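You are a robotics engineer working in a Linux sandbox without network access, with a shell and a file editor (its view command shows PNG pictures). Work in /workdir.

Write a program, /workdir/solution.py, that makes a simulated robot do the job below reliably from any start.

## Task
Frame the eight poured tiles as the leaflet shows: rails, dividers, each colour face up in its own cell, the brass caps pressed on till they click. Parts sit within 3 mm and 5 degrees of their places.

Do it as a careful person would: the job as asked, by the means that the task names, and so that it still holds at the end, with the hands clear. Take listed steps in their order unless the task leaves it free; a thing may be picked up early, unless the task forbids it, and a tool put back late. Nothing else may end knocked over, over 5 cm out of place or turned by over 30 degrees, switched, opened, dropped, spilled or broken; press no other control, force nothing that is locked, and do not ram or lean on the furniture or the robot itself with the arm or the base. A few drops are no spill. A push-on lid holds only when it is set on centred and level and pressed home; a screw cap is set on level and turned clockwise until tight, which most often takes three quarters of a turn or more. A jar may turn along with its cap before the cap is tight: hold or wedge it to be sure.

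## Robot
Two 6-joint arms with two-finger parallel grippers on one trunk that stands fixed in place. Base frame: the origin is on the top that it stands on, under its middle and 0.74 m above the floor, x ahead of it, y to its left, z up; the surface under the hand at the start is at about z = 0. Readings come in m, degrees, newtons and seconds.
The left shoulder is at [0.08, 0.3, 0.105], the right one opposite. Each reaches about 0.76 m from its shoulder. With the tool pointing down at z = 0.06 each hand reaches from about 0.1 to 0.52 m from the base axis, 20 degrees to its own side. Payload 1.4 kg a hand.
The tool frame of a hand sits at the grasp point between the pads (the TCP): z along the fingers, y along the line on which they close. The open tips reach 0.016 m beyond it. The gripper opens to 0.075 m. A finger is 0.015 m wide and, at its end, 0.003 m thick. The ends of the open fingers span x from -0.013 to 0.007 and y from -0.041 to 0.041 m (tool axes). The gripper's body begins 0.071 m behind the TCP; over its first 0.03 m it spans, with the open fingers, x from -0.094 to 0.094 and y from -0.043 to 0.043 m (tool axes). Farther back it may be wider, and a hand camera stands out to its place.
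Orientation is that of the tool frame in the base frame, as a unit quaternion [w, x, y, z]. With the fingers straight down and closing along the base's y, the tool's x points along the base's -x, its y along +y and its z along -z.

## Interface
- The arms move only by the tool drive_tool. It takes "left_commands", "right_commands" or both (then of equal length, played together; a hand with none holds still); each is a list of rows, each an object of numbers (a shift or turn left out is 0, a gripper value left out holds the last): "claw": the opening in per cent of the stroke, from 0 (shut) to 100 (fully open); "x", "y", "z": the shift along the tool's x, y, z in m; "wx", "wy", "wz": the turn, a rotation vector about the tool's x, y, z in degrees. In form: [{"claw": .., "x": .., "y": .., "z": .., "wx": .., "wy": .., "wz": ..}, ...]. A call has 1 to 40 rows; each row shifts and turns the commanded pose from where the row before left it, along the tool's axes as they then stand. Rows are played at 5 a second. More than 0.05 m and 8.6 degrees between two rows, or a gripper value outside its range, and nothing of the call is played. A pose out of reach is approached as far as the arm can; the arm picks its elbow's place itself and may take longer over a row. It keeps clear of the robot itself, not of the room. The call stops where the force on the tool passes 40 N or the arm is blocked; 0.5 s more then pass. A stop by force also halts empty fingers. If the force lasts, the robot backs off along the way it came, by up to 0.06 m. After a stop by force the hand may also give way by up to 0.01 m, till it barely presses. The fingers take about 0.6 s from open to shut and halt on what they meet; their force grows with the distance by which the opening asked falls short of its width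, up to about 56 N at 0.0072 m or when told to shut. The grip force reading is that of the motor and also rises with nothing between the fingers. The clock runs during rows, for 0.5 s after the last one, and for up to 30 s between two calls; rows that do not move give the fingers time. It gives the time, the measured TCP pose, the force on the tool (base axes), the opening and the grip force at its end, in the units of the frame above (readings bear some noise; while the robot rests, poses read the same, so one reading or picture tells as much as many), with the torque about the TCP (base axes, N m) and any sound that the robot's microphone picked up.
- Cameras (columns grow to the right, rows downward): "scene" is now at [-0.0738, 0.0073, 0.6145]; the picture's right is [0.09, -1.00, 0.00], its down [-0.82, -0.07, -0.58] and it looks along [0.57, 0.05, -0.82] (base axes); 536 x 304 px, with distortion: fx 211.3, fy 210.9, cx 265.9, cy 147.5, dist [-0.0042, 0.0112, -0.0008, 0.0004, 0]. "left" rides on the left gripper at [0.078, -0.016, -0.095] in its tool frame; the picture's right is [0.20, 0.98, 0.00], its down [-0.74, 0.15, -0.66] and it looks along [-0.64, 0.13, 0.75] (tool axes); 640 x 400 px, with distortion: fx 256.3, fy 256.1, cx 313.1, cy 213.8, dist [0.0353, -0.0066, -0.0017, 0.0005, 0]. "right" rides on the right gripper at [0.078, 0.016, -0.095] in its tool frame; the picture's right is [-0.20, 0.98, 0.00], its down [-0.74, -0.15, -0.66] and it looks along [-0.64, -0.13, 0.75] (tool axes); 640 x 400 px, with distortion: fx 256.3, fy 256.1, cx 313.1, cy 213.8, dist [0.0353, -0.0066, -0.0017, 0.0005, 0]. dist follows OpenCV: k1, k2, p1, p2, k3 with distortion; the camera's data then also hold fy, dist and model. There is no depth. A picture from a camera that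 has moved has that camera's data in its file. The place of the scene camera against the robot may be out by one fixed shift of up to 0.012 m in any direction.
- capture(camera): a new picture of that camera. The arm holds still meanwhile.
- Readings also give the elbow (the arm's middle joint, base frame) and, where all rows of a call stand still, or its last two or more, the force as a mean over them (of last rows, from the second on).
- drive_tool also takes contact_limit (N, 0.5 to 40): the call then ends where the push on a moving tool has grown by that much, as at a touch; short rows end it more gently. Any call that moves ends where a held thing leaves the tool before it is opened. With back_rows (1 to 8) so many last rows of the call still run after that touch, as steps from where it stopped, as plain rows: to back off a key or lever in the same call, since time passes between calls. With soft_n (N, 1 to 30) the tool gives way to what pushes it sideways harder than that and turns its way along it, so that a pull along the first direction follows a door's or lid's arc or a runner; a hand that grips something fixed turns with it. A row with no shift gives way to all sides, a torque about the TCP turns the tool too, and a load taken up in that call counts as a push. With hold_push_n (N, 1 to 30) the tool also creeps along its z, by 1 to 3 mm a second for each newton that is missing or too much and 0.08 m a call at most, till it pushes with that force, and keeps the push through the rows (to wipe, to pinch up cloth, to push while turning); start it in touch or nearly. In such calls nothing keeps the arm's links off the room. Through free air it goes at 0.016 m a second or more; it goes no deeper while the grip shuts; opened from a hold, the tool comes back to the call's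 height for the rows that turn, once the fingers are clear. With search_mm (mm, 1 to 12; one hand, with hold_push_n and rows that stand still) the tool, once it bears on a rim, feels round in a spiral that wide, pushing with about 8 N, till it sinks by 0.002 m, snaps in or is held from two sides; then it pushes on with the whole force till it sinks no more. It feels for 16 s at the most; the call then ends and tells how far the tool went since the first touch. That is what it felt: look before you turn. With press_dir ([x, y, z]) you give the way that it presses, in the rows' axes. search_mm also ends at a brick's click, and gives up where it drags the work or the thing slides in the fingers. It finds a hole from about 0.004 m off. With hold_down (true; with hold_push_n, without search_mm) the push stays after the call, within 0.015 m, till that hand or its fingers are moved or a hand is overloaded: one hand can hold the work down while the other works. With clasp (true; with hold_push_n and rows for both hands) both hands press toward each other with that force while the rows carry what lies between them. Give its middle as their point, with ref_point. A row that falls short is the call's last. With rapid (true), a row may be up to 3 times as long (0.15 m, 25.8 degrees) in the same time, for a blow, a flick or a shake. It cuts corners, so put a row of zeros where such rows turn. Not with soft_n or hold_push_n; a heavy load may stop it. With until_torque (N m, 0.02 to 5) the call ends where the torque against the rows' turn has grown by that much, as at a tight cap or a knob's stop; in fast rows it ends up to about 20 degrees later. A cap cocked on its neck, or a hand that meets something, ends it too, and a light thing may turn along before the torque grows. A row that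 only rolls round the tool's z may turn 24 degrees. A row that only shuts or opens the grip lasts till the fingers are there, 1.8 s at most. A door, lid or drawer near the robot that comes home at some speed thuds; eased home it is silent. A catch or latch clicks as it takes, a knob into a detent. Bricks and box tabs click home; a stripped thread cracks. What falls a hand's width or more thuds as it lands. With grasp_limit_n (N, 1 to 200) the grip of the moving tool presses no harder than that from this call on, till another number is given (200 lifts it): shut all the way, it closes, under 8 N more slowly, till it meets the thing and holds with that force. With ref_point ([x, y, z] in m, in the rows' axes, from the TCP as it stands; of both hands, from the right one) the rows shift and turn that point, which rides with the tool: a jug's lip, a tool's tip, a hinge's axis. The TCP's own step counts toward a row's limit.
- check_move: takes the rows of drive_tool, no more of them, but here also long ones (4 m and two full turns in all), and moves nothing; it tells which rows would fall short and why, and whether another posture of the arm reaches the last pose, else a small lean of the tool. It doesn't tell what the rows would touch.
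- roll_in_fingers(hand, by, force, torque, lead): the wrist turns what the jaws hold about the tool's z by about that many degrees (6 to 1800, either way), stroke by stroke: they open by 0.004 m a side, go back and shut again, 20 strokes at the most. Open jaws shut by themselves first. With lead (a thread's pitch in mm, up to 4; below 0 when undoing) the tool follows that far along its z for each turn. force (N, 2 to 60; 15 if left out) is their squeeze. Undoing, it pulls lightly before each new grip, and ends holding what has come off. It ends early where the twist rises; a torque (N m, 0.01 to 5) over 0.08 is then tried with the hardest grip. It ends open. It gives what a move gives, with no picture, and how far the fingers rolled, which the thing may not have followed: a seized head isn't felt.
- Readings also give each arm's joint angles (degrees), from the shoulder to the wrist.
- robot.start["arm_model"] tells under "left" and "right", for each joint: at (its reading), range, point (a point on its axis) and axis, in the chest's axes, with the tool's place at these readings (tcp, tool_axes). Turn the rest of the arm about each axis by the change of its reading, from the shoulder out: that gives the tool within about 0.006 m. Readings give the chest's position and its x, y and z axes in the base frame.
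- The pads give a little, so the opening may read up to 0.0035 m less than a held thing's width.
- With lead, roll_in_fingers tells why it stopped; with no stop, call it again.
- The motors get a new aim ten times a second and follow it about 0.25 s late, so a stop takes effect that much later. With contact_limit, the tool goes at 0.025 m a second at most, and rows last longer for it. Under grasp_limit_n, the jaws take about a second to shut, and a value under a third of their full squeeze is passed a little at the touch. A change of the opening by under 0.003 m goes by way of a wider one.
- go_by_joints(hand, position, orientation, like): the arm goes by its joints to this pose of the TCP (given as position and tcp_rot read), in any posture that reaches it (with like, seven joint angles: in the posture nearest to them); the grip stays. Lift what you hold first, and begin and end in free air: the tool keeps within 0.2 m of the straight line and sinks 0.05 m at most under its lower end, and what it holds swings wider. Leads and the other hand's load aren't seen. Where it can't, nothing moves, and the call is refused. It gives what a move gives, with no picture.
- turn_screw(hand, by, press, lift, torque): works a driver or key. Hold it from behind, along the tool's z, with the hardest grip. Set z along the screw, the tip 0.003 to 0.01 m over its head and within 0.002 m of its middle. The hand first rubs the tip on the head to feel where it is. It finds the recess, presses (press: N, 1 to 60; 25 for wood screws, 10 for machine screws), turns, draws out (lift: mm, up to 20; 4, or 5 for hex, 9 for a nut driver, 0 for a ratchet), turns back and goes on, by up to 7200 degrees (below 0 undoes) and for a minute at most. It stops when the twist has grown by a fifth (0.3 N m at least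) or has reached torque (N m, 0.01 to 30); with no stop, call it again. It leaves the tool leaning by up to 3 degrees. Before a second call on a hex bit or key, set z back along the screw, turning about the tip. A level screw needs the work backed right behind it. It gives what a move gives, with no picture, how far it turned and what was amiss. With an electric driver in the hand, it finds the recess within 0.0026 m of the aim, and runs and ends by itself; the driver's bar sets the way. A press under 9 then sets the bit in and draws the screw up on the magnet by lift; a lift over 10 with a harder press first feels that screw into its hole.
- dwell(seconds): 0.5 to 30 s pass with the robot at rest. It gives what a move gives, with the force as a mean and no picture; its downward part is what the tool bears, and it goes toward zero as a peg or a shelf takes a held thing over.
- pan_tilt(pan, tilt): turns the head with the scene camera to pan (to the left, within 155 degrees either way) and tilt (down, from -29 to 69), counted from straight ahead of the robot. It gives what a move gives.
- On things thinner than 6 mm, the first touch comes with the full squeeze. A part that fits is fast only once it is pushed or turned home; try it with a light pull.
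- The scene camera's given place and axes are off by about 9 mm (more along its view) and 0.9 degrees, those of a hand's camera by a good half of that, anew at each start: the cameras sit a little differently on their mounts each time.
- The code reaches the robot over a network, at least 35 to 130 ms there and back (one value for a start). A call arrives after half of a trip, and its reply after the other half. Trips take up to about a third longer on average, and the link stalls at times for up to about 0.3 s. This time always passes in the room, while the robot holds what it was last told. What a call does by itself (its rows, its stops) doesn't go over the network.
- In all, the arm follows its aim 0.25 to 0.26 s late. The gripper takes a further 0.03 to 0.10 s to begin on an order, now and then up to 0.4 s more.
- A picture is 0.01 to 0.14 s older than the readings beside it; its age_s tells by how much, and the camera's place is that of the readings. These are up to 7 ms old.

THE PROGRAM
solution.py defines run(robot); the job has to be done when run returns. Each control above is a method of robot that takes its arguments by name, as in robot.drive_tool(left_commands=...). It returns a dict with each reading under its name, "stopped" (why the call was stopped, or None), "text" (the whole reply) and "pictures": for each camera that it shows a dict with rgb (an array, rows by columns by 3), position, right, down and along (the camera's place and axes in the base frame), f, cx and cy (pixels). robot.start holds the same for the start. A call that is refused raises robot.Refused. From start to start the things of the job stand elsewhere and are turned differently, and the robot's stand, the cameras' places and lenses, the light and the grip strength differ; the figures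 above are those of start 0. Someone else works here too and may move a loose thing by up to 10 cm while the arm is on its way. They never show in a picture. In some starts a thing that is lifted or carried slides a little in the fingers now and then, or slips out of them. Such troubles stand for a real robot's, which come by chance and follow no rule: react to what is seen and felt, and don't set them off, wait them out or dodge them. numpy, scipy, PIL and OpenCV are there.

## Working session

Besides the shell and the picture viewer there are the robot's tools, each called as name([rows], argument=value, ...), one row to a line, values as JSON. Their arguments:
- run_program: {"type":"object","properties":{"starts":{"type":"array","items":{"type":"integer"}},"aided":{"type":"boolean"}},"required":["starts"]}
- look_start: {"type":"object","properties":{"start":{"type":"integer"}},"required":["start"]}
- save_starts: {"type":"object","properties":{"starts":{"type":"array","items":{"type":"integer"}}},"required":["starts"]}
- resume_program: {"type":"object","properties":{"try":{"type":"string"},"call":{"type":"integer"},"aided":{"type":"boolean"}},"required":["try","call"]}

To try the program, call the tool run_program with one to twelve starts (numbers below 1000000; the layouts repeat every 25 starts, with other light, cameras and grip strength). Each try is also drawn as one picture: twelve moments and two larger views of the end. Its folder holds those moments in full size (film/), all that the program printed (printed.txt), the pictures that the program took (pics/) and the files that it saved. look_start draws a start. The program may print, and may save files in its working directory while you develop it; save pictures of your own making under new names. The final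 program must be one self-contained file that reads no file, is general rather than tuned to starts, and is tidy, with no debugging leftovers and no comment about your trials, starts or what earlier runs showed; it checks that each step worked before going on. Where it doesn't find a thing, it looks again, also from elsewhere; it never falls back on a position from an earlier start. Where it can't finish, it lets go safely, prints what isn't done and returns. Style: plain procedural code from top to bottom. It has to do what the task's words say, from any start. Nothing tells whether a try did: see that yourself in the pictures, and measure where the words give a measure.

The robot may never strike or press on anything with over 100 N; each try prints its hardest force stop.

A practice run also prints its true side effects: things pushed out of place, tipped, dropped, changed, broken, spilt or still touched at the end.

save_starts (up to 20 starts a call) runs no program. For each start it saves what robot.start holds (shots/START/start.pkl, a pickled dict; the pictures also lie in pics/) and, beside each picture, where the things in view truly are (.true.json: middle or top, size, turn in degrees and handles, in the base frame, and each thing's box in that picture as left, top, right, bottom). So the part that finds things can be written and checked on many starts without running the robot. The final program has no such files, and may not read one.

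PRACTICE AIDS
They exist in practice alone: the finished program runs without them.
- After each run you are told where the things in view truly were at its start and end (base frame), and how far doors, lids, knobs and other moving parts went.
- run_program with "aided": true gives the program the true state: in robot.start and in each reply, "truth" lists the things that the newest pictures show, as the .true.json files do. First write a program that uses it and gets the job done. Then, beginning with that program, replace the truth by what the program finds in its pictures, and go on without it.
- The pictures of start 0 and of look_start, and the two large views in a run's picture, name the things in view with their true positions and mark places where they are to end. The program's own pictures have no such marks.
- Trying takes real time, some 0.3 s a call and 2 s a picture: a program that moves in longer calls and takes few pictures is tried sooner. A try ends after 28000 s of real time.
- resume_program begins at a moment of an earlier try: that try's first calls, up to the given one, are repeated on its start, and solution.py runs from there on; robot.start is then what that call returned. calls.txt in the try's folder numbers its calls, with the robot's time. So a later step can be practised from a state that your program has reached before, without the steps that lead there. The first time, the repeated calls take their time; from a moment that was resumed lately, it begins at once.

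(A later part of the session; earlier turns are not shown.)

```bash
cd /workdir; cat src/p1*.py src/p2*.py
```

```text
"""Frames eight poured tiles with a two-armed robot.

One Kalman filter holds the poses of all parts and the errors of both arms. Every picture corrects it by
fitting the edges of the known shapes. Parts are picked and set in the leaflet's order, and each step is
checked in a picture. Lengths are in metres unless they are multiplied by MM.
"""
import itertools

import cv2
import numpy as np
from scipy.spatial import ConvexHull
from scipy.spatial.transform import Rotation

MM = 0.001
DEG = np.pi / 180
HANDS = ("left", "right")
X, Y, Z = np.eye(3)
DOWN = np.diag([-1.0, 1.0, -1.0])


class Failed(Exception):
    """A step did not work."""


# ---------------------------------------------------------------- poses (all take stacks as well)

def skew(v):
    return np.cross(np.eye(3), np.asarray(v, float)[..., None, :])


def turn(vector):
    """Rotation matrix of a rotation vector."""
    k = skew(vector)
    angle = np.linalg.norm(vector, axis=-1)[..., None, None]
    return np.eye(3) + np.sinc(angle / np.pi) * k + 0.5 * np.sinc(angle / (2 * np.pi)) ** 2 * k @ k


def turn_vector(matrix):
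    return Rotation.from_matrix(matrix.reshape(-1, 3, 3)).as_rotvec().reshape(matrix.shape[:-1])


def pose(place=(0, 0, 0), axes=np.eye(3)):
    result = np.zeros(np.broadcast_shapes(np.shape(place)[:-1], axes.shape[:-2]) + (4, 4))
    result[..., :3, :3], result[..., :3, 3], result[..., 3, 3] = axes, place, 1
    return result


def flat_pose(x, y, z, yaw):
    return pose((x, y, z), turn(Z * yaw))


def yaw_of(frame):
    return np.arctan2(frame[..., 1, 0], frame[..., 0, 0])


def inverse(frame):
    axes = np.swapaxes(frame[..., :3, :3], -1, -2)
    return pose(-(axes @ frame[..., :3, 3:])[..., 0], axes)


def apply(frame, points):
    return points @ np.swapaxes(frame[..., :3, :3], -1, -2) + frame[..., None, :3, 3]


def shifted(frame, shift):
    return pose(shift) @ frame


def step(six):
    """Pose of a small shift and rotation vector."""
    return pose(six[..., :3], turn(six[..., 3:]))


def gap(start, goal):
    """Shift and rotation vector from one pose to another, in the outer frame's axes."""
    spin = turn_vector(goal[..., :3, :3] @ np.swapaxes(start[..., :3, :3], -1, -2))
    return np.concatenate([goal[..., :3, 3] - start[..., :3, 3], spin], -1)


def moved(frame, six):
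    return pose(frame[..., :3, 3] + six[..., :3], turn(six[..., 3:]) @ frame[..., :3, :3])


def carry_over(frame):
    """Matrix that takes a small step in a frame to the same step in the outer frame."""
    axes = frame[:3, :3]
    return np.block([[axes, skew(frame[:3, 3]) @ axes], [np.zeros((3, 3)), axes]])


def squared_up(axes):
    return Rotation.from_matrix(np.array(axes, float)).as_matrix()


def ramp(value, low, high):
    return np.clip((value - low) / (high - low), 0, 1)


def spread(shift, angle):
    """Six standard deviations from millimetres and degrees."""
    return np.r_[np.broadcast_to(shift, 3) * MM, np.broadcast_to(angle, 3) * DEG]


# ---------------------------------------------------------------- arms

JOINTS = [0, 1, 3, 4, 5, 6]
LINK_MASSES = np.array([0.1, 1.4, 1.0, 0.45, 0.4, 0.7])
# An arm that is stretched farther reads its own friction as a large force.
LEAST_ELBOW = 37.5 * DEG
# An arm's errors: joint offsets, sag of four joints, the base, the tool, and a rest that varies with place.
REST_SPREAD = spread((0.8, 0.8, 1.0), 0.15)
ERROR_SPREAD = np.r_[[2.5 * DEG] * 6, [0.3 * DEG] * 4, spread((12, 12, 8), 1.0), spread(4, 1.0), REST_SPREAD]


def make_arm(start, hand):
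    model = start["arm_model"][hand]
    chest = np.array(start["chest position"])
    axes = np.array(model["axis"])[JOINTS]
    return {
        "hand": hand,
        "at": np.radians(model["at"])[JOINTS],
        "range": np.radians(model["range"])[JOINTS],
        "points": np.array(model["point"])[JOINTS] + chest,
        "axes": axes / np.linalg.norm(axes, axis=1, keepdims=True),
        "tool": pose(model["tcp"] + chest, squared_up(np.transpose(model["tool_axes"]))),
        "errors": np.zeros(len(ERROR_SPREAD)),
    }


def chain(arm, joints):
    """The tool's pose as read, and each joint's point and axis."""
    turns = turn(arm["axes"] * (joints - arm["at"])[..., None])
    links = pose(arm["points"] - (turns @ arm["points"][..., None])[..., 0], turns)
    for i in range(1, 6):
        links[..., i, :, :] = links[..., i - 1, :, :] @ links[..., i, :, :]
    points = (links[..., :3, :3] @ arm["points"][..., None])[..., 0] + links[..., :3, 3]
    return links[..., 5, :, :] @ arm["tool"], points, (links[..., :3, :3] @ arm["axes"][..., None])[..., 0]


def jacobian(tool, points, axes):
    return np.swapaxes(np.concatenate([np.cross(axes, tool[..., None, :3, 3] - points), axes], -1), -1, -2)


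def gravity_torques(tool, points, axes):
    middles = (points[..., 1:4, :] + points[..., 2:5, :]) / 2
    centres = np.concatenate([points[..., 1:2, :], middles, points[..., 5:, :],
                              apply(tool, np.array([[-0.043, 0, -0.09]]))], -2)
    moments = np.cumsum((centres * LINK_MASSES[:, None])[..., ::-1, :], -2)[..., ::-1, :]
    levers = moments - points * np.cumsum(LINK_MASSES[::-1])[::-1, None]
    return (np.cross(levers, -9.81 * Z) * axes).sum(-1)


def true_chain(arm, joints):
    """Like chain, but the tool is where the estimated errors put it."""
    errors = arm["errors"]
    bent = joints + errors[:6]
    bent[..., 1:5] += errors[6:10] * gravity_torques(*chain(arm, joints))[..., 1:5]
    tool, points, axes = chain(arm, bent)
    base = step(errors[10:16])
    return moved(base @ tool @ step(errors[16:22]), errors[22:]), apply(base, points), axes @ base[:3, :3].T


def error_effects(arm, joints):
    """Step of the tool, in its own axes, for each of the arm's errors."""
    tool, points, axes = true_chain(arm, joints)
    local = carry_over(pose(axes=tool[:3, :3].T))
    swing = local @ jacobian(tool, points, axes)
    sag = (swing * gravity_torques(tool, points, axes))[:, 1:5]
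    return np.hstack([swing, sag, carry_over(inverse(tool)), np.eye(6), local])


def first_guess(arm, goal):
    wrist = apply(goal, np.array([[-0.043, 0, -0.131]]))[..., 0, :] - arm["points"][0]
    bearing = np.arctan2(wrist[..., 1], wrist[..., 0])
    roll = (bearing - np.arctan2(-goal[..., 0, 1], goal[..., 1, 1]) + np.pi) % (2 * np.pi) - np.pi
    joints = np.zeros(bearing.shape + (6,)) + (0, 0.6, 1.2, 1.0, np.pi / 2, 0)
    joints[..., 0], joints[..., 5] = bearing * np.sign(arm["axes"][0, 2]), -roll
    return joints


def solve(arm, goal, guess=None, model=true_chain):
    """Joint angles for a tool pose, and the angle that is left to the nearest limit (below 0: no way)."""
    joints = first_guess(arm, goal) if guess is None else np.zeros(goal.shape[:-2] + (6,)) + guess
    weights = np.array([1, 1, 1, 0.2, 0.2, 0.2])
    for _ in range(12):
        state = model(arm, joints)
        miss = gap(state[0], goal) * weights
        if np.abs(miss).max() < 2e-5:
            break
        slope = np.swapaxes(jacobian(*state), -1, -2) * weights
        change = np.linalg.solve(slope @ np.swapaxes(slope, -1, -2) + 1e-5 * np.eye(6), slope @ miss[..., None])
        joints = joints + change[..., 0] / np.maximum(1, 2 * np.abs(change).max(-2))
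    room = np.minimum(joints - arm["range"][:, 0], arm["range"][:, 1] - joints).min(-1)
    room = np.minimum(room, (joints[..., 2] - LEAST_ELBOW) / 3)
    return joints, np.where(np.abs(miss).max(-1) < 5e-4, room, -1.0)


# ---------------------------------------------------------------- shapes (in millimetres)

# Colours as they look once the picture is scaled so that the table has its own colour.
TABLE = np.array([205.0, 180.0, 135.0])
COLOURS = {
    "grey": (120, 122, 121), "wood": (240, 220, 155), "peg": (190, 130, 72), "brown": (108, 82, 62),
    "white": (250, 250, 238), "brass": (190, 140, 30), "black": (45, 42, 38),
    "teal": (47, 170, 174), "gold": (238, 175, 62), "cream": (252, 242, 195), "green": (136, 212, 47),
    "blue": (70, 90, 182), "purple": (108, 58, 145), "pink": (255, 130, 178), "red": (212, 56, 53),
}
SIDE_LIGHT = np.array([0.55, 0.49, 0.42])
TILES = ("teal", "gold", "cream", "green", "blue", "purple", "pink", "red")
SIZES = {"nest": (182, 310, 11.4), "board": (160, 288, 8), "long rail": (288, 22, 12), "short rail": (160, 22, 12),
         "cap": (16, 16, 13), "long divider": (243, 12, 10), "short divider": (115, 12, 10)}
SIZES.update({colour: (50, 50, 20) for colour in TILES})
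HALF = {kind: np.array(size) * MM / 2 for kind, size in SIZES.items()}
BOARD_TOP = 13 * MM
TILE_BEVEL = 0.8
# Pixels by which light and blur may make a whole body look fatter or thinner.
GROWTH = 0.6


def solid(corners, colour):
    """A convex solid with its faces and with sample points along its edges."""
    corners = np.array(corners, float) * MM
    planes = ConvexHull(corners).equations
    planes = planes[np.unique(np.round(planes, 5) + 0.0, axis=0, return_index=True)[1]]
    lies_on = np.abs(corners @ planes[:, :3].T + planes[:, 3]) < 1e-7
    edges = []
    for i, j in itertools.combinations(range(len(corners)), 2):
        faces = planes[lies_on[i] & lies_on[j], :3]
        if len(faces) >= 2:
            span = corners[j] - corners[i]
            count = max(1, round(np.linalg.norm(span) / (1.5 * MM)))
            edges += [np.r_[corners[i] + span * (k + 0.5) / count, span / count, faces[0], faces[1]]
                      for k in range(count)]
    return {"corners": corners, "planes": planes, "edges": np.array(edges), "colour": np.array(COLOURS[colour], float)}


def block(colour, *ranges):
    return solid(list(itertools.product(*ranges)), colour)


def turned(colour, x, y, rings):
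    angles = np.arange(12) * np.pi / 6
    return solid([(x + 1.02 * r * np.cos(a), y + 1.02 * r * np.sin(a), z) for r, z in rings for a in angles], colour)


def finger(side, pad, shift=0.0):
    """The solids of one finger, from its tip up, grown by pad."""
    rings = [[(x, side * (y + shift), z) for x in (7 + pad, back - pad) for y in (inner - pad, outer + pad)]
             for z, back, inner, outer in ((16 + pad, -5.5, 0.4, 3.1), (-10.2, -27.5, 1, 7.6),
                                           (-46.1, -61.9, 3.9, 22.5), (-62.6, -98.5, 5.4, 51))]
    return [solid(lower + upper, "black") for lower, upper in zip(rings, rings[1:])]


def make_shapes():
    rounded = [np.multiply(signs, np.array([25, 25, 10]) - TILE_BEVEL * (1 - axis))
               for signs in itertools.product((-1, 1), repeat=3) for axis in (X, Y, Z)]
    shapes = {colour: [solid(rounded, colour)] for colour in TILES}
    walls = [((-90.9, -80.7), (-155.1, 155.1)), ((80.7, 90.9), (30, 155.1)), ((80.7, 90.9), (-155.1, -30)),
             ((-80.7, 80.7), (144.7, 155.1)), ((-80.7, 80.7), (-155.1, -144.7))]
    shapes["nest"] = [block("grey", xs, ys, (-5.7, 5.7)) for xs, ys in walls]
    shapes["board"] = [block("wood", (-80, 80), (-144, 144), (-4, 4)), block("brass", (80, 103), (-12, 12), (-4, -2))]
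    shapes["board"] += [turned("peg", x, y, ((3.9, 4), (3.9, 22.5), (3, 24))) for x in (-69, 69) for y in (-133, 133)]
    shapes["long rail"] = [block("brown", (-144, 144), (-11, 11), (-6, 0)),
                           block("brown", (-121.5, 121.5), (-11, 11), (0, 6))]
    shapes["short rail"] = [block("brown", (-57.5, 57.5), (-11, 11), (-6, 0)),
                            block("brown", (-80, 80), (-11, 11), (0, 6))]
    shapes["long divider"] = [block("white", (-121.5, 121.5), (-6, 6), (-5, 0))]
    shapes["long divider"] += [block("white", (x - 25.5, x + 25.5), (-6, 6), (0, 5)) for x in (-96, -32, 32, 96)]
    shapes["short divider"] = [block("white", (-57.5, 57.5), (-6, 6), (0, 5))]
    shapes["short divider"] += [block("white", (x - 25.5, x + 25.5), (-6, 6), (-5, 0)) for x in (-32, 32)]
    shapes["cap"] = [turned("brass", 0, 0, ((8, -6.5), (8, 2.5), (6, 5.3), (2.5, 6.5)))]
    return shapes


SHAPES = make_shapes()
FINGER_MASKS = {side: finger(side, 0.8) for side in (-1, 1)}
PALM_MASK = [block("black", (-95, 9), (-90, 90), (-100, -64.5))]


# ---------------------------------------------------------------- pictures

def to_pixels(view, rays):
    k1, k2, p1, p2, k3 = view["dist"]
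    x, y = rays[..., 0], rays[..., 1]
    square = np.minimum(x * x + y * y, 4)
    scale = 1 + square * (k1 + square * (k2 + square * k3))
    return np.stack([view["f"] * (x * scale + 2 * p1 * x * y + p2 * (square + 2 * x * x)) + view["cx"],
                     view["fy"] * (y * scale + p1 * (square + 2 * y * y) + 2 * p2 * x * y) + view["cy"]], -1)


def to_rays(view, pixels):
    lens = np.array([[view["f"], 0, view["cx"]], [0, view["fy"], view["cy"]], [0, 0, 1]])
    return cv2.undistortPoints(np.array(pixels, float).reshape(-1, 1, 2), lens, np.array(view["dist"])).reshape(-1, 2)


def project(view, points):
    """Pixels of points in the camera's frame; those behind it land far outside the picture."""
    depth = points[..., 2:]
    return np.where(depth > 0.01, to_pixels(view, points[..., :2] / np.maximum(depth, 0.01)), -1e4)


def sample(image, pixels, outside=cv2.BORDER_CONSTANT):
    pixels = pixels.astype(np.float32)
    return cv2.remap(image, pixels[..., 0], pixels[..., 1], cv2.INTER_LINEAR, borderMode=outside)


def cast(rays, bodies):
    """Depth, colour and body number along camera rays.

    A body is (solids, pose in the camera, use). Its use is true if its edges are to be matched, False if it is
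    only background, and None if it masks the picture.
    """
    rays = np.c_[rays, np.ones(len(rays))].astype(np.float32)
    depth, colour, owner = np.full(len(rays), 9.0), np.tile(TABLE, (len(rays), 1)), np.full(len(rays), -1)
    for number, (solids, frame, _) in enumerate(bodies):
        for part in solids:
            corners = apply(frame, part["corners"])
            if corners[:, 2].min() > 0.01:
                flat = corners[:, :2] / corners[:, 2:]
                (left, top), (right, bottom) = flat.min(0), flat.max(0)
                near = np.flatnonzero((rays[:, 0] > left) & (rays[:, 0] < right)
                                      & (rays[:, 1] > top) & (rays[:, 1] < bottom))
            else:
                near = np.arange(len(rays) * (corners[:, 2].max() > 0.01))
            normals = part["planes"][:, :3] @ frame[:3, :3].T
            heights = part["planes"][:, 3] - normals @ frame[:3, 3]
            front = heights > 0
            if not len(near) or not front.any():
                continue
            nearness = (normals / -heights[:, None]).astype(np.float32) @ rays[near].T
            face, entry = nearness[front].argmin(0), nearness[front].min(0)
            hit = entry > np.maximum(nearness[~front].max(0), 1 / depth[near])
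            depth[near[hit]], owner[near[hit]] = 1 / entry[hit], number
            light = np.where(part["planes"][front, 2:3] > 0.5, 1, SIDE_LIGHT)
            colour[near[hit]] = part["colour"] * light[face[hit]]
    return depth, colour, owner


def edge_samples(view, bodies, spacing):
    """Visible points on the bodies' edges: place in the camera's frame, normal in the picture, body number."""
    height, width = view["image"].shape[:2]
    found = [np.zeros((0, 6))]
    for number, (solids, frame, use) in enumerate(bodies):
        if not use:
            continue
        edges = np.vstack([part["edges"] for part in solids])
        points, spans = apply(frame, edges[:, :3]), edges[:, 3:6] @ frame[:3, :3].T
        eye = inverse(frame)[:3, 3] - edges[:, :3]
        first, second = (eye * edges[:, 6:9]).sum(1) > 0, (eye * edges[:, 9:]).sum(1) > 0
        depth = np.maximum(points[:, 2:], 0.01)
        along = (spans[:, :2] - points[:, :2] / depth * spans[:, 2:]) / depth
        length = np.linalg.norm(along, axis=1) + 1e-12
        pixels = project(view, points)
        keep = (first != second) | first & ((edges[:, 6:9] * edges[:, 9:]).sum(1) < 0.75)
        keep &= (points[:, 2] > 0.03) & (pixels > 3).all(1) & (pixels < (width - 4, height - 4)).all(1)
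        keep &= np.arange(len(edges)) * 0.618034 % 1 < length * view["f"] / spacing
        found.append(np.c_[points, -along[:, 1] / length, along[:, 0] / length, np.full(len(edges), number)][keep])
    found = np.vstack(found)
    return found[cast(found[:, :2] / found[:, 2:3], bodies)[0] > found[:, 2] - 0.4 * MM]


def match_edges(view, bodies, reach, scale):
    """Edge samples (with the way out of their body), how many pixels off each is found, and how alike it looks.

    The hand's shadow changes colours, so close to it a lone edge may also match any sharp edge, as second best.
    """
    samples = edge_samples(view, bodies, (3 if view["camera"] == "scene" else 5) * scale)
    rays, normals = samples[:, :2] / samples[:, 2:3], samples[:, 3:5] * scale / view["f"]
    half, span = 5, int(np.ceil(reach / scale)) + 1
    across = np.arange(-half, half)[:, None] + 0.5
    _, colours, owners = cast((rays[:, None] + across * normals[:, None]).reshape(-1, 2), bodies)
    steps = np.diff(colours.reshape(-1, 2 * half, 3), axis=1)
    masks, owners = np.array([use is None for _, _, use in bodies] + [False]), owners.reshape(-1, 2 * half)
    samples = np.c_[samples, (owners[:, [0, -1]] == samples[:, 5:]) @ (1, -1)]
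    heights = np.linalg.norm(steps, axis=2)
    lone = ((heights[:, 1:-1] > 20).sum(1) == 1) & (samples[:, 2] < 0.2)
    keep = (heights[:, half - 1] > 20) & ~masks[owners].any(1)
    if not keep.any():
        return samples[keep], np.zeros(0), np.zeros(0)
    samples, rays, normals = samples[keep], rays[keep], normals[keep]
    taps = np.arange(1 - half, half)
    blur = np.exp(-0.5 * ((taps[:, None] - taps) / 1.1) ** 2) / (1.1 * 2.5066)
    wanted, plain, window = blur @ steps[keep], blur[half - 1], np.exp(-0.5 * (taps / 3) ** 2)

    image = view["image"] if scale == 1 else cv2.GaussianBlur(view["image"], (0, 0), 0.6 * scale)
    lines = rays[:, None] + (np.arange(-half - span, half + span)[:, None] + 0.5) * normals[:, None]
    sideways = (normals[:, ::-1] * (-1.2, 1.2))[:, None]
    profile = sum(sample(image, to_pixels(view, lines + k * sideways), cv2.BORDER_REPLICATE) for k in (-1, 0, 1)) / 3
    seen = np.lib.stride_tricks.sliding_window_view(np.diff(profile, axis=1), len(taps), axis=1)
    seen_power = np.einsum("nsci,i->ns", seen * seen, window) + 1e-3
    wanted_power, plain_power = np.einsum("nic,i->n", wanted * wanted, window)[:, None], plain ** 2 @ window
    cross, sharp = np.einsum("nsci,nic->ns", seen, wanted * window[:, None]), np.linalg.norm(seen @ (plain * window), axis=2)
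    likeness = np.hstack([
        cross / (2 * np.sqrt(seen_power * wanted_power)) + cross / (seen_power + wanted_power),
        0.75 * sharp / np.sqrt(seen_power * plain_power) * ramp(sharp / plain_power, 6, 22) * lone[keep, None]])
    cross, offsets = np.hstack([cross, sharp]), np.tile(np.arange(-span, span + 1), 2)
    peaks = (cross >= np.roll(cross, 1, 1)) & (cross >= np.roll(cross, -1, 1)) & (np.abs(offsets) < span)
    likeness = np.where(peaks, likeness, -1)
    best, rows = (likeness - 0.15 * (offsets / span) ** 2).argmax(1), np.arange(len(samples))
    before, peak, after = cross[rows, best - 1], cross[rows, best], cross[rows, best + 1]
    fraction = np.clip(0.5 * (before - after) / np.minimum(before - 2 * peak + after, -1e-6), -0.5, 0.5)
    return samples, (offsets[best] + fraction) * scale, likeness[rows, best]


def edge_slopes(view, samples, frame):
    """Pixels that each sample moves for a small step of its body in the body's own axes."""
    rays = samples[:, :2] / samples[:, 2:3]
    slopes = np.c_[samples[:, 3:5], -(samples[:, 3:5] * rays).sum(1)] * view["f"] / samples[:, 2:3] @ frame[:3, :3]
    return np.c_[slopes, np.cross(apply(inverse(frame), samples[:, :3]), slopes)]


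def weigh(samples, slopes, likeness, misses, scale):
    """Weighted slopes for a fit that lets each body grow or shrink a little."""
    weights = np.clip((likeness - 0.35) / 0.4, 0, 1) / (1.5 * scale * (1 + misses ** 2)) ** 2
    growth = (samples[:, 5] == np.unique(samples[:, 5])[:, None]) * samples[:, 6]
    weighted = slopes.T * weights
    return weighted - weighted @ growth.T / (growth ** 2 @ weights + GROWTH ** -2) @ (growth * weights)


def given_pose(picture):
    return pose(picture["position"], squared_up(np.transpose([picture["right"], picture["down"], picture["along"]])))


def tolerances(view, samples):
    """Pixels by which each edge sample may be off and still agree."""
    return 1 + 0.4 * MM * view["f"] / samples[:, 2]


def fit_alone(view, solids, frame, others, doubt, stages):
    """Fits one body with the camera fixed. Gives its pose, its edge samples and the share of them that agree."""
    firmness, offset = np.linalg.inv(doubt), np.zeros(6)
    others = [(shape, place, None if use is None else False) for shape, place, use in others]
    for reach, scale in stages:
        samples, misses, likeness = match_edges(view, [(solids, frame @ step(offset), True)] + others, reach, scale)
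        slopes, change = edge_slopes(view, samples, frame @ step(offset)), np.zeros(6)
        for width in np.geomspace(reach, 0.5 * scale + 0.1 * reach, 8):
            weighted = weigh(samples, slopes, likeness, (misses - slopes @ change) / (width * tolerances(view, samples)), scale)
            change = np.linalg.solve(weighted @ slopes + firmness, weighted @ misses - firmness @ offset)
        offset = offset + change
    agree = (likeness > 0.45) & (np.abs(misses - slopes @ change) < tolerances(view, samples))
    return frame @ step(offset), len(agree), agree.sum() / max(len(agree), 1)


def find_mount(view, nominal, opening):
    """The camera's pose in the tool's frame, from the outline of the open fingers; None if they are not seen."""
    tips = [part for side in (-1, 1) for part in finger(side, 0, opening / MM / 2)[:2]]
    outline = np.zeros(view["image"].shape[:2], np.uint8)
    for part in tips:
        pixels = project(view, apply(inverse(nominal), part["corners"]))
        cv2.fillConvexPoly(outline, cv2.convexHull(pixels.astype(np.int32)), 1)
    dark = (view["image"].max(2) < 85) & (np.ptp(view["image"], axis=2) < 30)
    overlap = cv2.matchTemplate(dark[110:290, 130:500].astype(np.float32) - 0.5,
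                                outline[150:250, 170:460].astype(np.float32) - 0.5, cv2.TM_CCORR)
    row, column = np.unravel_index(overlap.argmax(), overlap.shape)
    tool = shifted(inverse(nominal), np.array([column - 40, row - 40, 0]) * 0.12 / view["f"])
    for stages in (((16, 2), (10, 2)), ((6, 1), (3, 1), (2, 1))):
        palm = PALM_MASK, tool @ pose(Z * 0.0195), None
        tool, count, share = fit_alone(view, tips, tool, [palm], np.diag(spread(8, 0.3) ** 2), stages)
    return inverse(tool) if count > 30 and share > 0.7 else None
```

```bash
cd /workdir; cat src/p3*.py
```

```text
# ---------------------------------------------------------------- the filter

KINDS = ["nest", "board"] + ["long rail"] * 2 + ["short rail"] * 2 + ["cap"] * 4 + ["long divider"]
KINDS += ["short divider"] * 3 + list(TILES)
VIEW_SPREAD = spread(0.12, 0.05)
world = {}


def set_up(robot):
    """Everything that the program knows lives in world; each arm, thing and the head own a slot in the filter."""
    start = robot.start
    world.update(robot=robot, reply=start, random=np.random.default_rng(0), head={"errors": np.zeros(6)},
                 bare=np.zeros(MAP_SIZE, np.uint8), room=np.full(MAP_SIZE, -1.0))
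    world["things"] = [{"kind": kind, "state": "lost", "pose": np.eye(4)} for kind in KINDS]
    world["nest"], world["board"] = world["things"][:2]
    for hand in HANDS:
        arm = world[hand] = make_arm(start, hand)
        arm["joints"] = arm["aim"] = arm["rest joints"] = arm["at"]
        arm["nominal mount"] = arm["mount"] = inverse(arm["tool"]) @ given_pose(start["pictures"][hand])
    spreads = []
    for owner, own in [(world[hand], ERROR_SPREAD) for hand in HANDS] + [(world["head"], spread(7, 0.6))] + [
            (thing, spread(1, 1)) for thing in world["things"]]:
        owner["slot"] = np.arange(len(own)) + len(spreads)
        spreads += list(own)
    world["doubt"] = np.diag(np.square(spreads))


def forget(slot, spreads):
    world["doubt"][slot, :] = world["doubt"][:, slot] = 0
    loosen(slot, spreads)


def loosen(slot, spreads):
    world["doubt"][slot, slot] += spreads ** 2


def grip_doubt(thing, spreads):
    """Doubt of a held thing that may have moved by so much about the point where it is pinched, in the tool's axes."""
    link = carry_over(inverse(thing["pose"]) @ pose(Z * 0.011))
    return link * spreads ** 2 @ link.T


def loosen_grip(thing, spreads):
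    world["doubt"][np.ix_(thing["slot"], thing["slot"])] += grip_doubt(thing, spreads)


def lay(thing, frame, shift=4.0, angle=4.0):
    """Notes that a thing lies flat at about this pose."""
    thing.update(state="loose", pose=flat_pose(*frame[:3, 3], yaw_of(frame)))
    forget(thing["slot"], spread((shift, shift, 0.05), (0.03, 0.03, angle)))


def tie(thing, frame, anchor, spreads):
    """Notes that a thing sits at this pose on another, give or take so much."""
    thing.update(state="set", pose=anchor["pose"] @ frame)
    link, doubt = carry_over(inverse(frame)), world["doubt"]
    doubt[thing["slot"]] = link @ doubt[anchor["slot"]]
    doubt[:, thing["slot"]] = doubt[:, anchor["slot"]] @ link.T
    loosen(thing["slot"], spreads)


def jolt_board():
    """The board has a little play in its nest, and what is set on it moves along."""
    links = np.zeros((len(world["doubt"]), 6))
    for thing in world["things"][1:]:
        if thing["state"] == "set":
            links[thing["slot"]] = carry_over(inverse(thing["pose"]) @ world["board"]["pose"])
            loosen(thing["slot"], spread((0.3, 0.3, 0), (0, 0, 0.15)) * (thing is not world["board"]))
    world["doubt"] += links * spread((0.45, 0.45, 0), (0, 0, 0.15)) ** 2 @ links.T


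def shift_estimate(change):
    for owner in (world["left"], world["right"], world["head"]):
        owner["errors"] = owner["errors"] + change[owner["slot"]]
    for thing in world["things"]:
        thing["pose"] = thing["pose"] @ step(change[thing["slot"]])


def age_rest(arm, joints):
    """The part of an arm's error that varies with place is forgotten as the arm travels."""
    way = gap(chain(arm, arm["rest joints"])[0], chain(arm, joints)[0])
    kept = np.exp(-np.linalg.norm(way / spread(150, 45)) - 0.02)
    rest = arm["slot"][-6:]
    arm["errors"] = np.r_[arm["errors"][:-6], arm["errors"][-6:] * kept]
    arm["rest joints"] = joints
    world["doubt"][rest, :] *= kept
    world["doubt"][:, rest] *= kept
    loosen(rest, REST_SPREAD * np.sqrt(1 - kept ** 2))
    loosen(arm["slot"], ERROR_SPREAD * 0.004)


def camera_pose(view):
    if view["camera"] == "scene":
        return view["given"] @ step(world["head"]["errors"])
    arm = world[view["camera"]]
    return true_chain(arm, view["joints"])[0] @ arm["mount"]


def camera_effects(view):
    """Step of the camera, in its own axes, for each number in the filter."""
    effects = np.zeros((6, len(world["doubt"])))
    if view["camera"] == "scene":
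        effects[:, world["head"]["slot"]] = np.eye(6)
    else:
        arm = world[view["camera"]]
        effects[:, arm["slot"]] = carry_over(inverse(arm["mount"])) @ error_effects(arm, view["joints"])
    return effects


def hand_masks(view):
    if view["camera"] == "scene":
        return []
    tool = inverse(world[view["camera"]]["mount"])
    return [(FINGER_MASKS[side], tool @ pose(Y * side * view["opening"] / 2), None) for side in (-1, 1)] + [
        (PALM_MASK, tool, None)]


def bodies_in(view):
    """What should show in a view. The pose of a held thing is kept in the frame of its tool."""
    outer, bodies = inverse(camera_pose(view)), []
    for thing in world["things"]:
        if thing["state"] == view["camera"]:
            bodies.append((SHAPES[thing["kind"]], inverse(world[thing["state"]]["mount"]) @ thing["pose"], thing))
        elif thing["state"] in ("loose", "set"):
            frame = outer @ thing["pose"]
            reach = 0.7 if view["camera"] != "scene" else 2
            if -0.1 < frame[2, 3] and np.linalg.norm(frame[:3, 3]) < reach:
                bodies.append((SHAPES[thing["kind"]], frame, thing))
    return bodies + hand_masks(view)


def tint(colours):
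    """Colours in a space where distance tells how unlike they are."""
    logs = np.log(np.asarray(colours, np.float32) + 15)
    return logs @ np.array([[0.23, 2, 0], [0.23, -2, 2], [0.23, 0, -2]], np.float32)


def aim_roughly(view):
    """Searches the camera poses that the filter allows for the one whose colours agree best with the picture."""
    height, width = view["image"].shape[:2]
    grid = np.stack(np.meshgrid(np.arange(0, width, 4), np.arange(0, height, 4)), -1)
    rays, bodies = to_rays(view, grid), bodies_in(view)
    depth, colours, owners = cast(rays, bodies)
    riding = np.array([use is None or use["state"] in HANDS for _, _, use in bodies] + [False])[owners]
    telling = (owners >= 0) & ~riding & (np.linalg.norm(tint(colours) - tint(TABLE), axis=1) > 0.35)
    chosen = world["random"].permutation(np.flatnonzero(telling))[:500]
    effects = camera_effects(view)
    allowed = effects @ world["doubt"] @ effects.T
    if len(chosen) < 20:
        return np.zeros(len(world["doubt"]))
    points, wanted = np.c_[rays[chosen], np.ones(len(chosen))] * depth[chosen, None], tint(colours[chosen])
    image = tint(cv2.GaussianBlur(view["image"], (0, 0), 1.5))
    image[cv2.resize(riding.reshape(grid.shape[:2]).astype(np.uint8), (width, height)) > 0] = 0
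    mean, cloud = np.zeros(6), allowed * 1.5
    for _ in range(10):
        tries = world["random"].multivariate_normal(mean, cloud, 500, method="cholesky")
        seen = sample(image, project(view, apply(inverse(step(tries)), points)))
        best = tries[np.argsort(-np.exp(-((seen - wanted) ** 2).sum(-1) / 0.15).sum(1))[:35]]
        mean, cloud = best.mean(0), np.cov(best.T) * 1.2 + cloud * 0.15
    return world["doubt"] @ effects.T @ np.linalg.solve(allowed, mean)


def fit_edges(view, change, stages):
    """Moves the estimate till the edges meet. Gives each thing's samples and shares that agree, and the new doubt."""
    doubt, effects = world["doubt"], camera_effects(view)
    shift_estimate(change)
    for reach, scale in stages:
        bodies = bodies_in(view)
        samples, misses, likeness = match_edges(view, bodies, reach, scale)
        numbers = np.unique(samples[:, 5]).astype(int)
        if not len(numbers):
            return {}, doubt
        links, slopes = np.zeros((len(numbers), 6, len(doubt))), np.zeros((len(samples), len(numbers), 6))
        for i, number in enumerate(numbers):
            _, frame, thing = bodies[number]
            links[i] = -carry_over(inverse(frame)) @ effects * (thing["state"] not in HANDS)
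            links[i, :, thing["slot"]] += np.eye(6)
            slopes[samples[:, 5] == number, i] = edge_slopes(view, samples[samples[:, 5] == number], frame)
        links, slopes = links.reshape(-1, len(doubt)), slopes.reshape(len(samples), -1)
        allowed = links @ doubt @ links.T + np.diag(np.tile(VIEW_SPREAD, len(numbers)) ** 2)
        whole, left = misses + slopes @ (links @ change), misses
        sizes = tolerances(view, samples)
        trusted, members = np.ones(len(samples), bool), samples[:, 5] == numbers[:, None]
        for width in np.geomspace(reach, 0.5 * scale + 0.1 * reach, 8):
            weighted = weigh(samples, slopes, likeness * trusted, left / (width * sizes), scale)
            blend = np.linalg.inv(np.eye(len(allowed)) + weighted @ slopes @ allowed)
            pull = blend @ weighted @ whole
            left = whole - slopes @ (allowed @ pull)
            agreeing = members & (likeness > 0.45) & (np.abs(left) < sizes)
            shares = agreeing.sum(1) / members.sum(1)
            trusted = (shares > 0.4) @ members if reach <= 3 and width < 1.2 else trusted
        shift_estimate(doubt @ (links.T @ pull) - change)
        change = doubt @ (links.T @ pull)
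    gain = links @ doubt
    doubt = doubt - gain.T @ blend @ weighted @ slopes @ gain
    ahead = np.array([apply(inverse(bodies[number][1]), samples[:, :3])[:, 0] > 0 for number in numbers])
    halves = np.min([((agreeing & half).sum(1) + 2) / ((members & half).sum(1) + 3) for half in (ahead, ~ahead)], 0)
    marks = {id(bodies[number][2]): mark for number, *mark in zip(numbers, members.sum(1), shares, halves)}
    return marks, (doubt + doubt.T) / 2


def stages_for(view):
    """How far to seek edges, and how much to blur, in pixels, from coarse to fine."""
    return ((5, 1), (3, 1)) if view["camera"] == "scene" else ((16, 3), (10, 2), (5, 1), (3, 1))


def study(view):
    """Corrects the filter with a picture. Tells whether the picture could be matched with what is known."""
    owners = [world["left"], world["right"], world["head"]] + world["things"]
    before = [dict(owner) for owner in owners]
    effects, doubt = camera_effects(view), world["doubt"]
    blur = np.sqrt(np.diag(effects @ doubt @ effects.T) @ [25, 25, 10, 1, 1, 0.5]) * view["f"]
    for attempt in range(int(blur > 8), 3):
        world["doubt"] = doubt
        change = aim_roughly(view) if attempt else np.zeros(len(doubt))
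        marks, world["doubt"] = fit_edges(view, change, stages_for(view))
        for thing in world["things"]:
            thing["samples"], thing["agreement"], thing["worse half"] = marks.get(id(thing), (0, 0.0, 0.0))
        standing = np.array([(t["samples"], t["agreement"]) for t in world["things"] if t["state"] not in HANDS])
        view["agreement"] = standing.prod(1).sum() / max(standing[:, 0].sum(), 1)
        if view["agreement"] > 0.55 or standing[:, 0].sum() < 15 and not attempt:
            return True
        for owner, old in zip(owners, before):
            owner.update(old, agreement=0.0, samples=owner.get("samples", 0))
    world["doubt"] = doubt
    return False


def refit(view, thing, doubt, tries):
    """Seeks a thing within this doubt from many starts, and moves it if it clearly fits better there."""
    outer = inverse(world[thing["state"]]["mount"] if thing["state"] in HANDS else camera_pose(view))
    shape, others = SHAPES[thing["kind"]], [body for body in bodies_in(view) if body[2] is not thing]
    shifts = world["random"].multivariate_normal(np.zeros(6), doubt, tries, method="cholesky")
    starts = outer @ thing["pose"] @ step(shifts)
    for stages, kept in ((((9, 1), (4, 1)), 4), (((6, 1), (3, 1), (3, 1)), 1)):
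        fits = [fit_alone(view, shape, start, others, doubt / 6, stages) for start in starts]
        fits.sort(key=lambda fit: -fit[1] * fit[2] / (fit[1] + 3))
        starts = [fit[0] for fit in fits[:kept]]
    if fits[0][2] > max(thing["agreement"] + 0.12, 0.5):
        thing["pose"] = inverse(outer) @ fits[0][0]
        forget(thing["slot"], spread(0.05, 0.05))
        world["doubt"][np.ix_(thing["slot"], thing["slot"])] += doubt / 16
        study(view)


def evenly_lit(view):
    """The picture, scaled smoothly so that the table and the board have their own colours all over it."""
    image = view["rgb"].astype(np.float32)
    height, width = image.shape[:2]
    x, y = np.meshgrid(np.linspace(-1, 1, width), np.linspace(-height / width, height / width, height))
    terms = np.dstack([np.ones_like(x), x, y, x * x, x * y, y * y])
    rays = to_rays(view, np.stack(np.meshgrid(np.arange(0, width, 6), np.arange(0, height, 6)), -1))
    _, colours, owners = cast(rays, bodies_in(view))
    camera = camera_pose(view)
    ways = np.c_[rays, np.ones(len(rays))] @ camera[:3, :3].T
    ground = camera[:2, 3] + ways[:, :2] * camera[2, 3] / np.maximum(-ways[:, 2:], 1e-3)
    middle = world["nest"]["pose"][1, 3]
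    plain = (owners < 0) & (np.abs(ground - (0.35, middle)) < (0.35, 0.5)).all(1) | (colours == COLOURS["wood"]).all(1)
    some = image[::6, ::6].reshape(-1, 3)
    ratios = np.log((some + 1) / colours)
    plain &= (np.ptp(ratios, axis=1) < 0.3) & (ratios.mean(1) > -0.7)
    if plain.sum() < 40:
        return image
    ratios, rows = ratios[plain], terms[::6, ::6].reshape(-1, 6)[plain]
    field = np.vstack([np.median(ratios, axis=0), np.zeros((5, 3))])
    for scatter in (0.2, 0.15, 0.1, 0.07, 0.07):
        weighted = rows.T / (1 + ((ratios - rows @ field) ** 2).sum(1) / scatter ** 2) ** 2
        field = np.linalg.solve(weighted @ rows + np.diag([0, 1, 1, 2, 2, 2]), weighted @ ratios)
    light = terms @ field
    bounded = np.clip(light.mean(2, keepdims=True), *np.percentile((rows @ field).mean(1), (1, 99)))
    return image / np.exp(bounded + np.median(rows @ field - (rows @ field).mean(1, keepdims=True), axis=0)).astype(np.float32)


def make_view(camera, picture):
    view = dict(picture, camera=camera, given=given_pose(picture))
    if camera != "scene":
        arm = world[camera]
        view["opening"] = world["reply"][camera + "_opening"]
        view["joints"] = solve(arm, view["given"] @ inverse(arm["nominal mount"]), arm["joints"], chain)[0]
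        age_rest(arm, view["joints"])
    view["image"] = evenly_lit(view)
    view["clear"] = clear_of_arms(view) if camera == "scene" else np.ones(view["image"].shape[:2], np.uint8)
    return view
```

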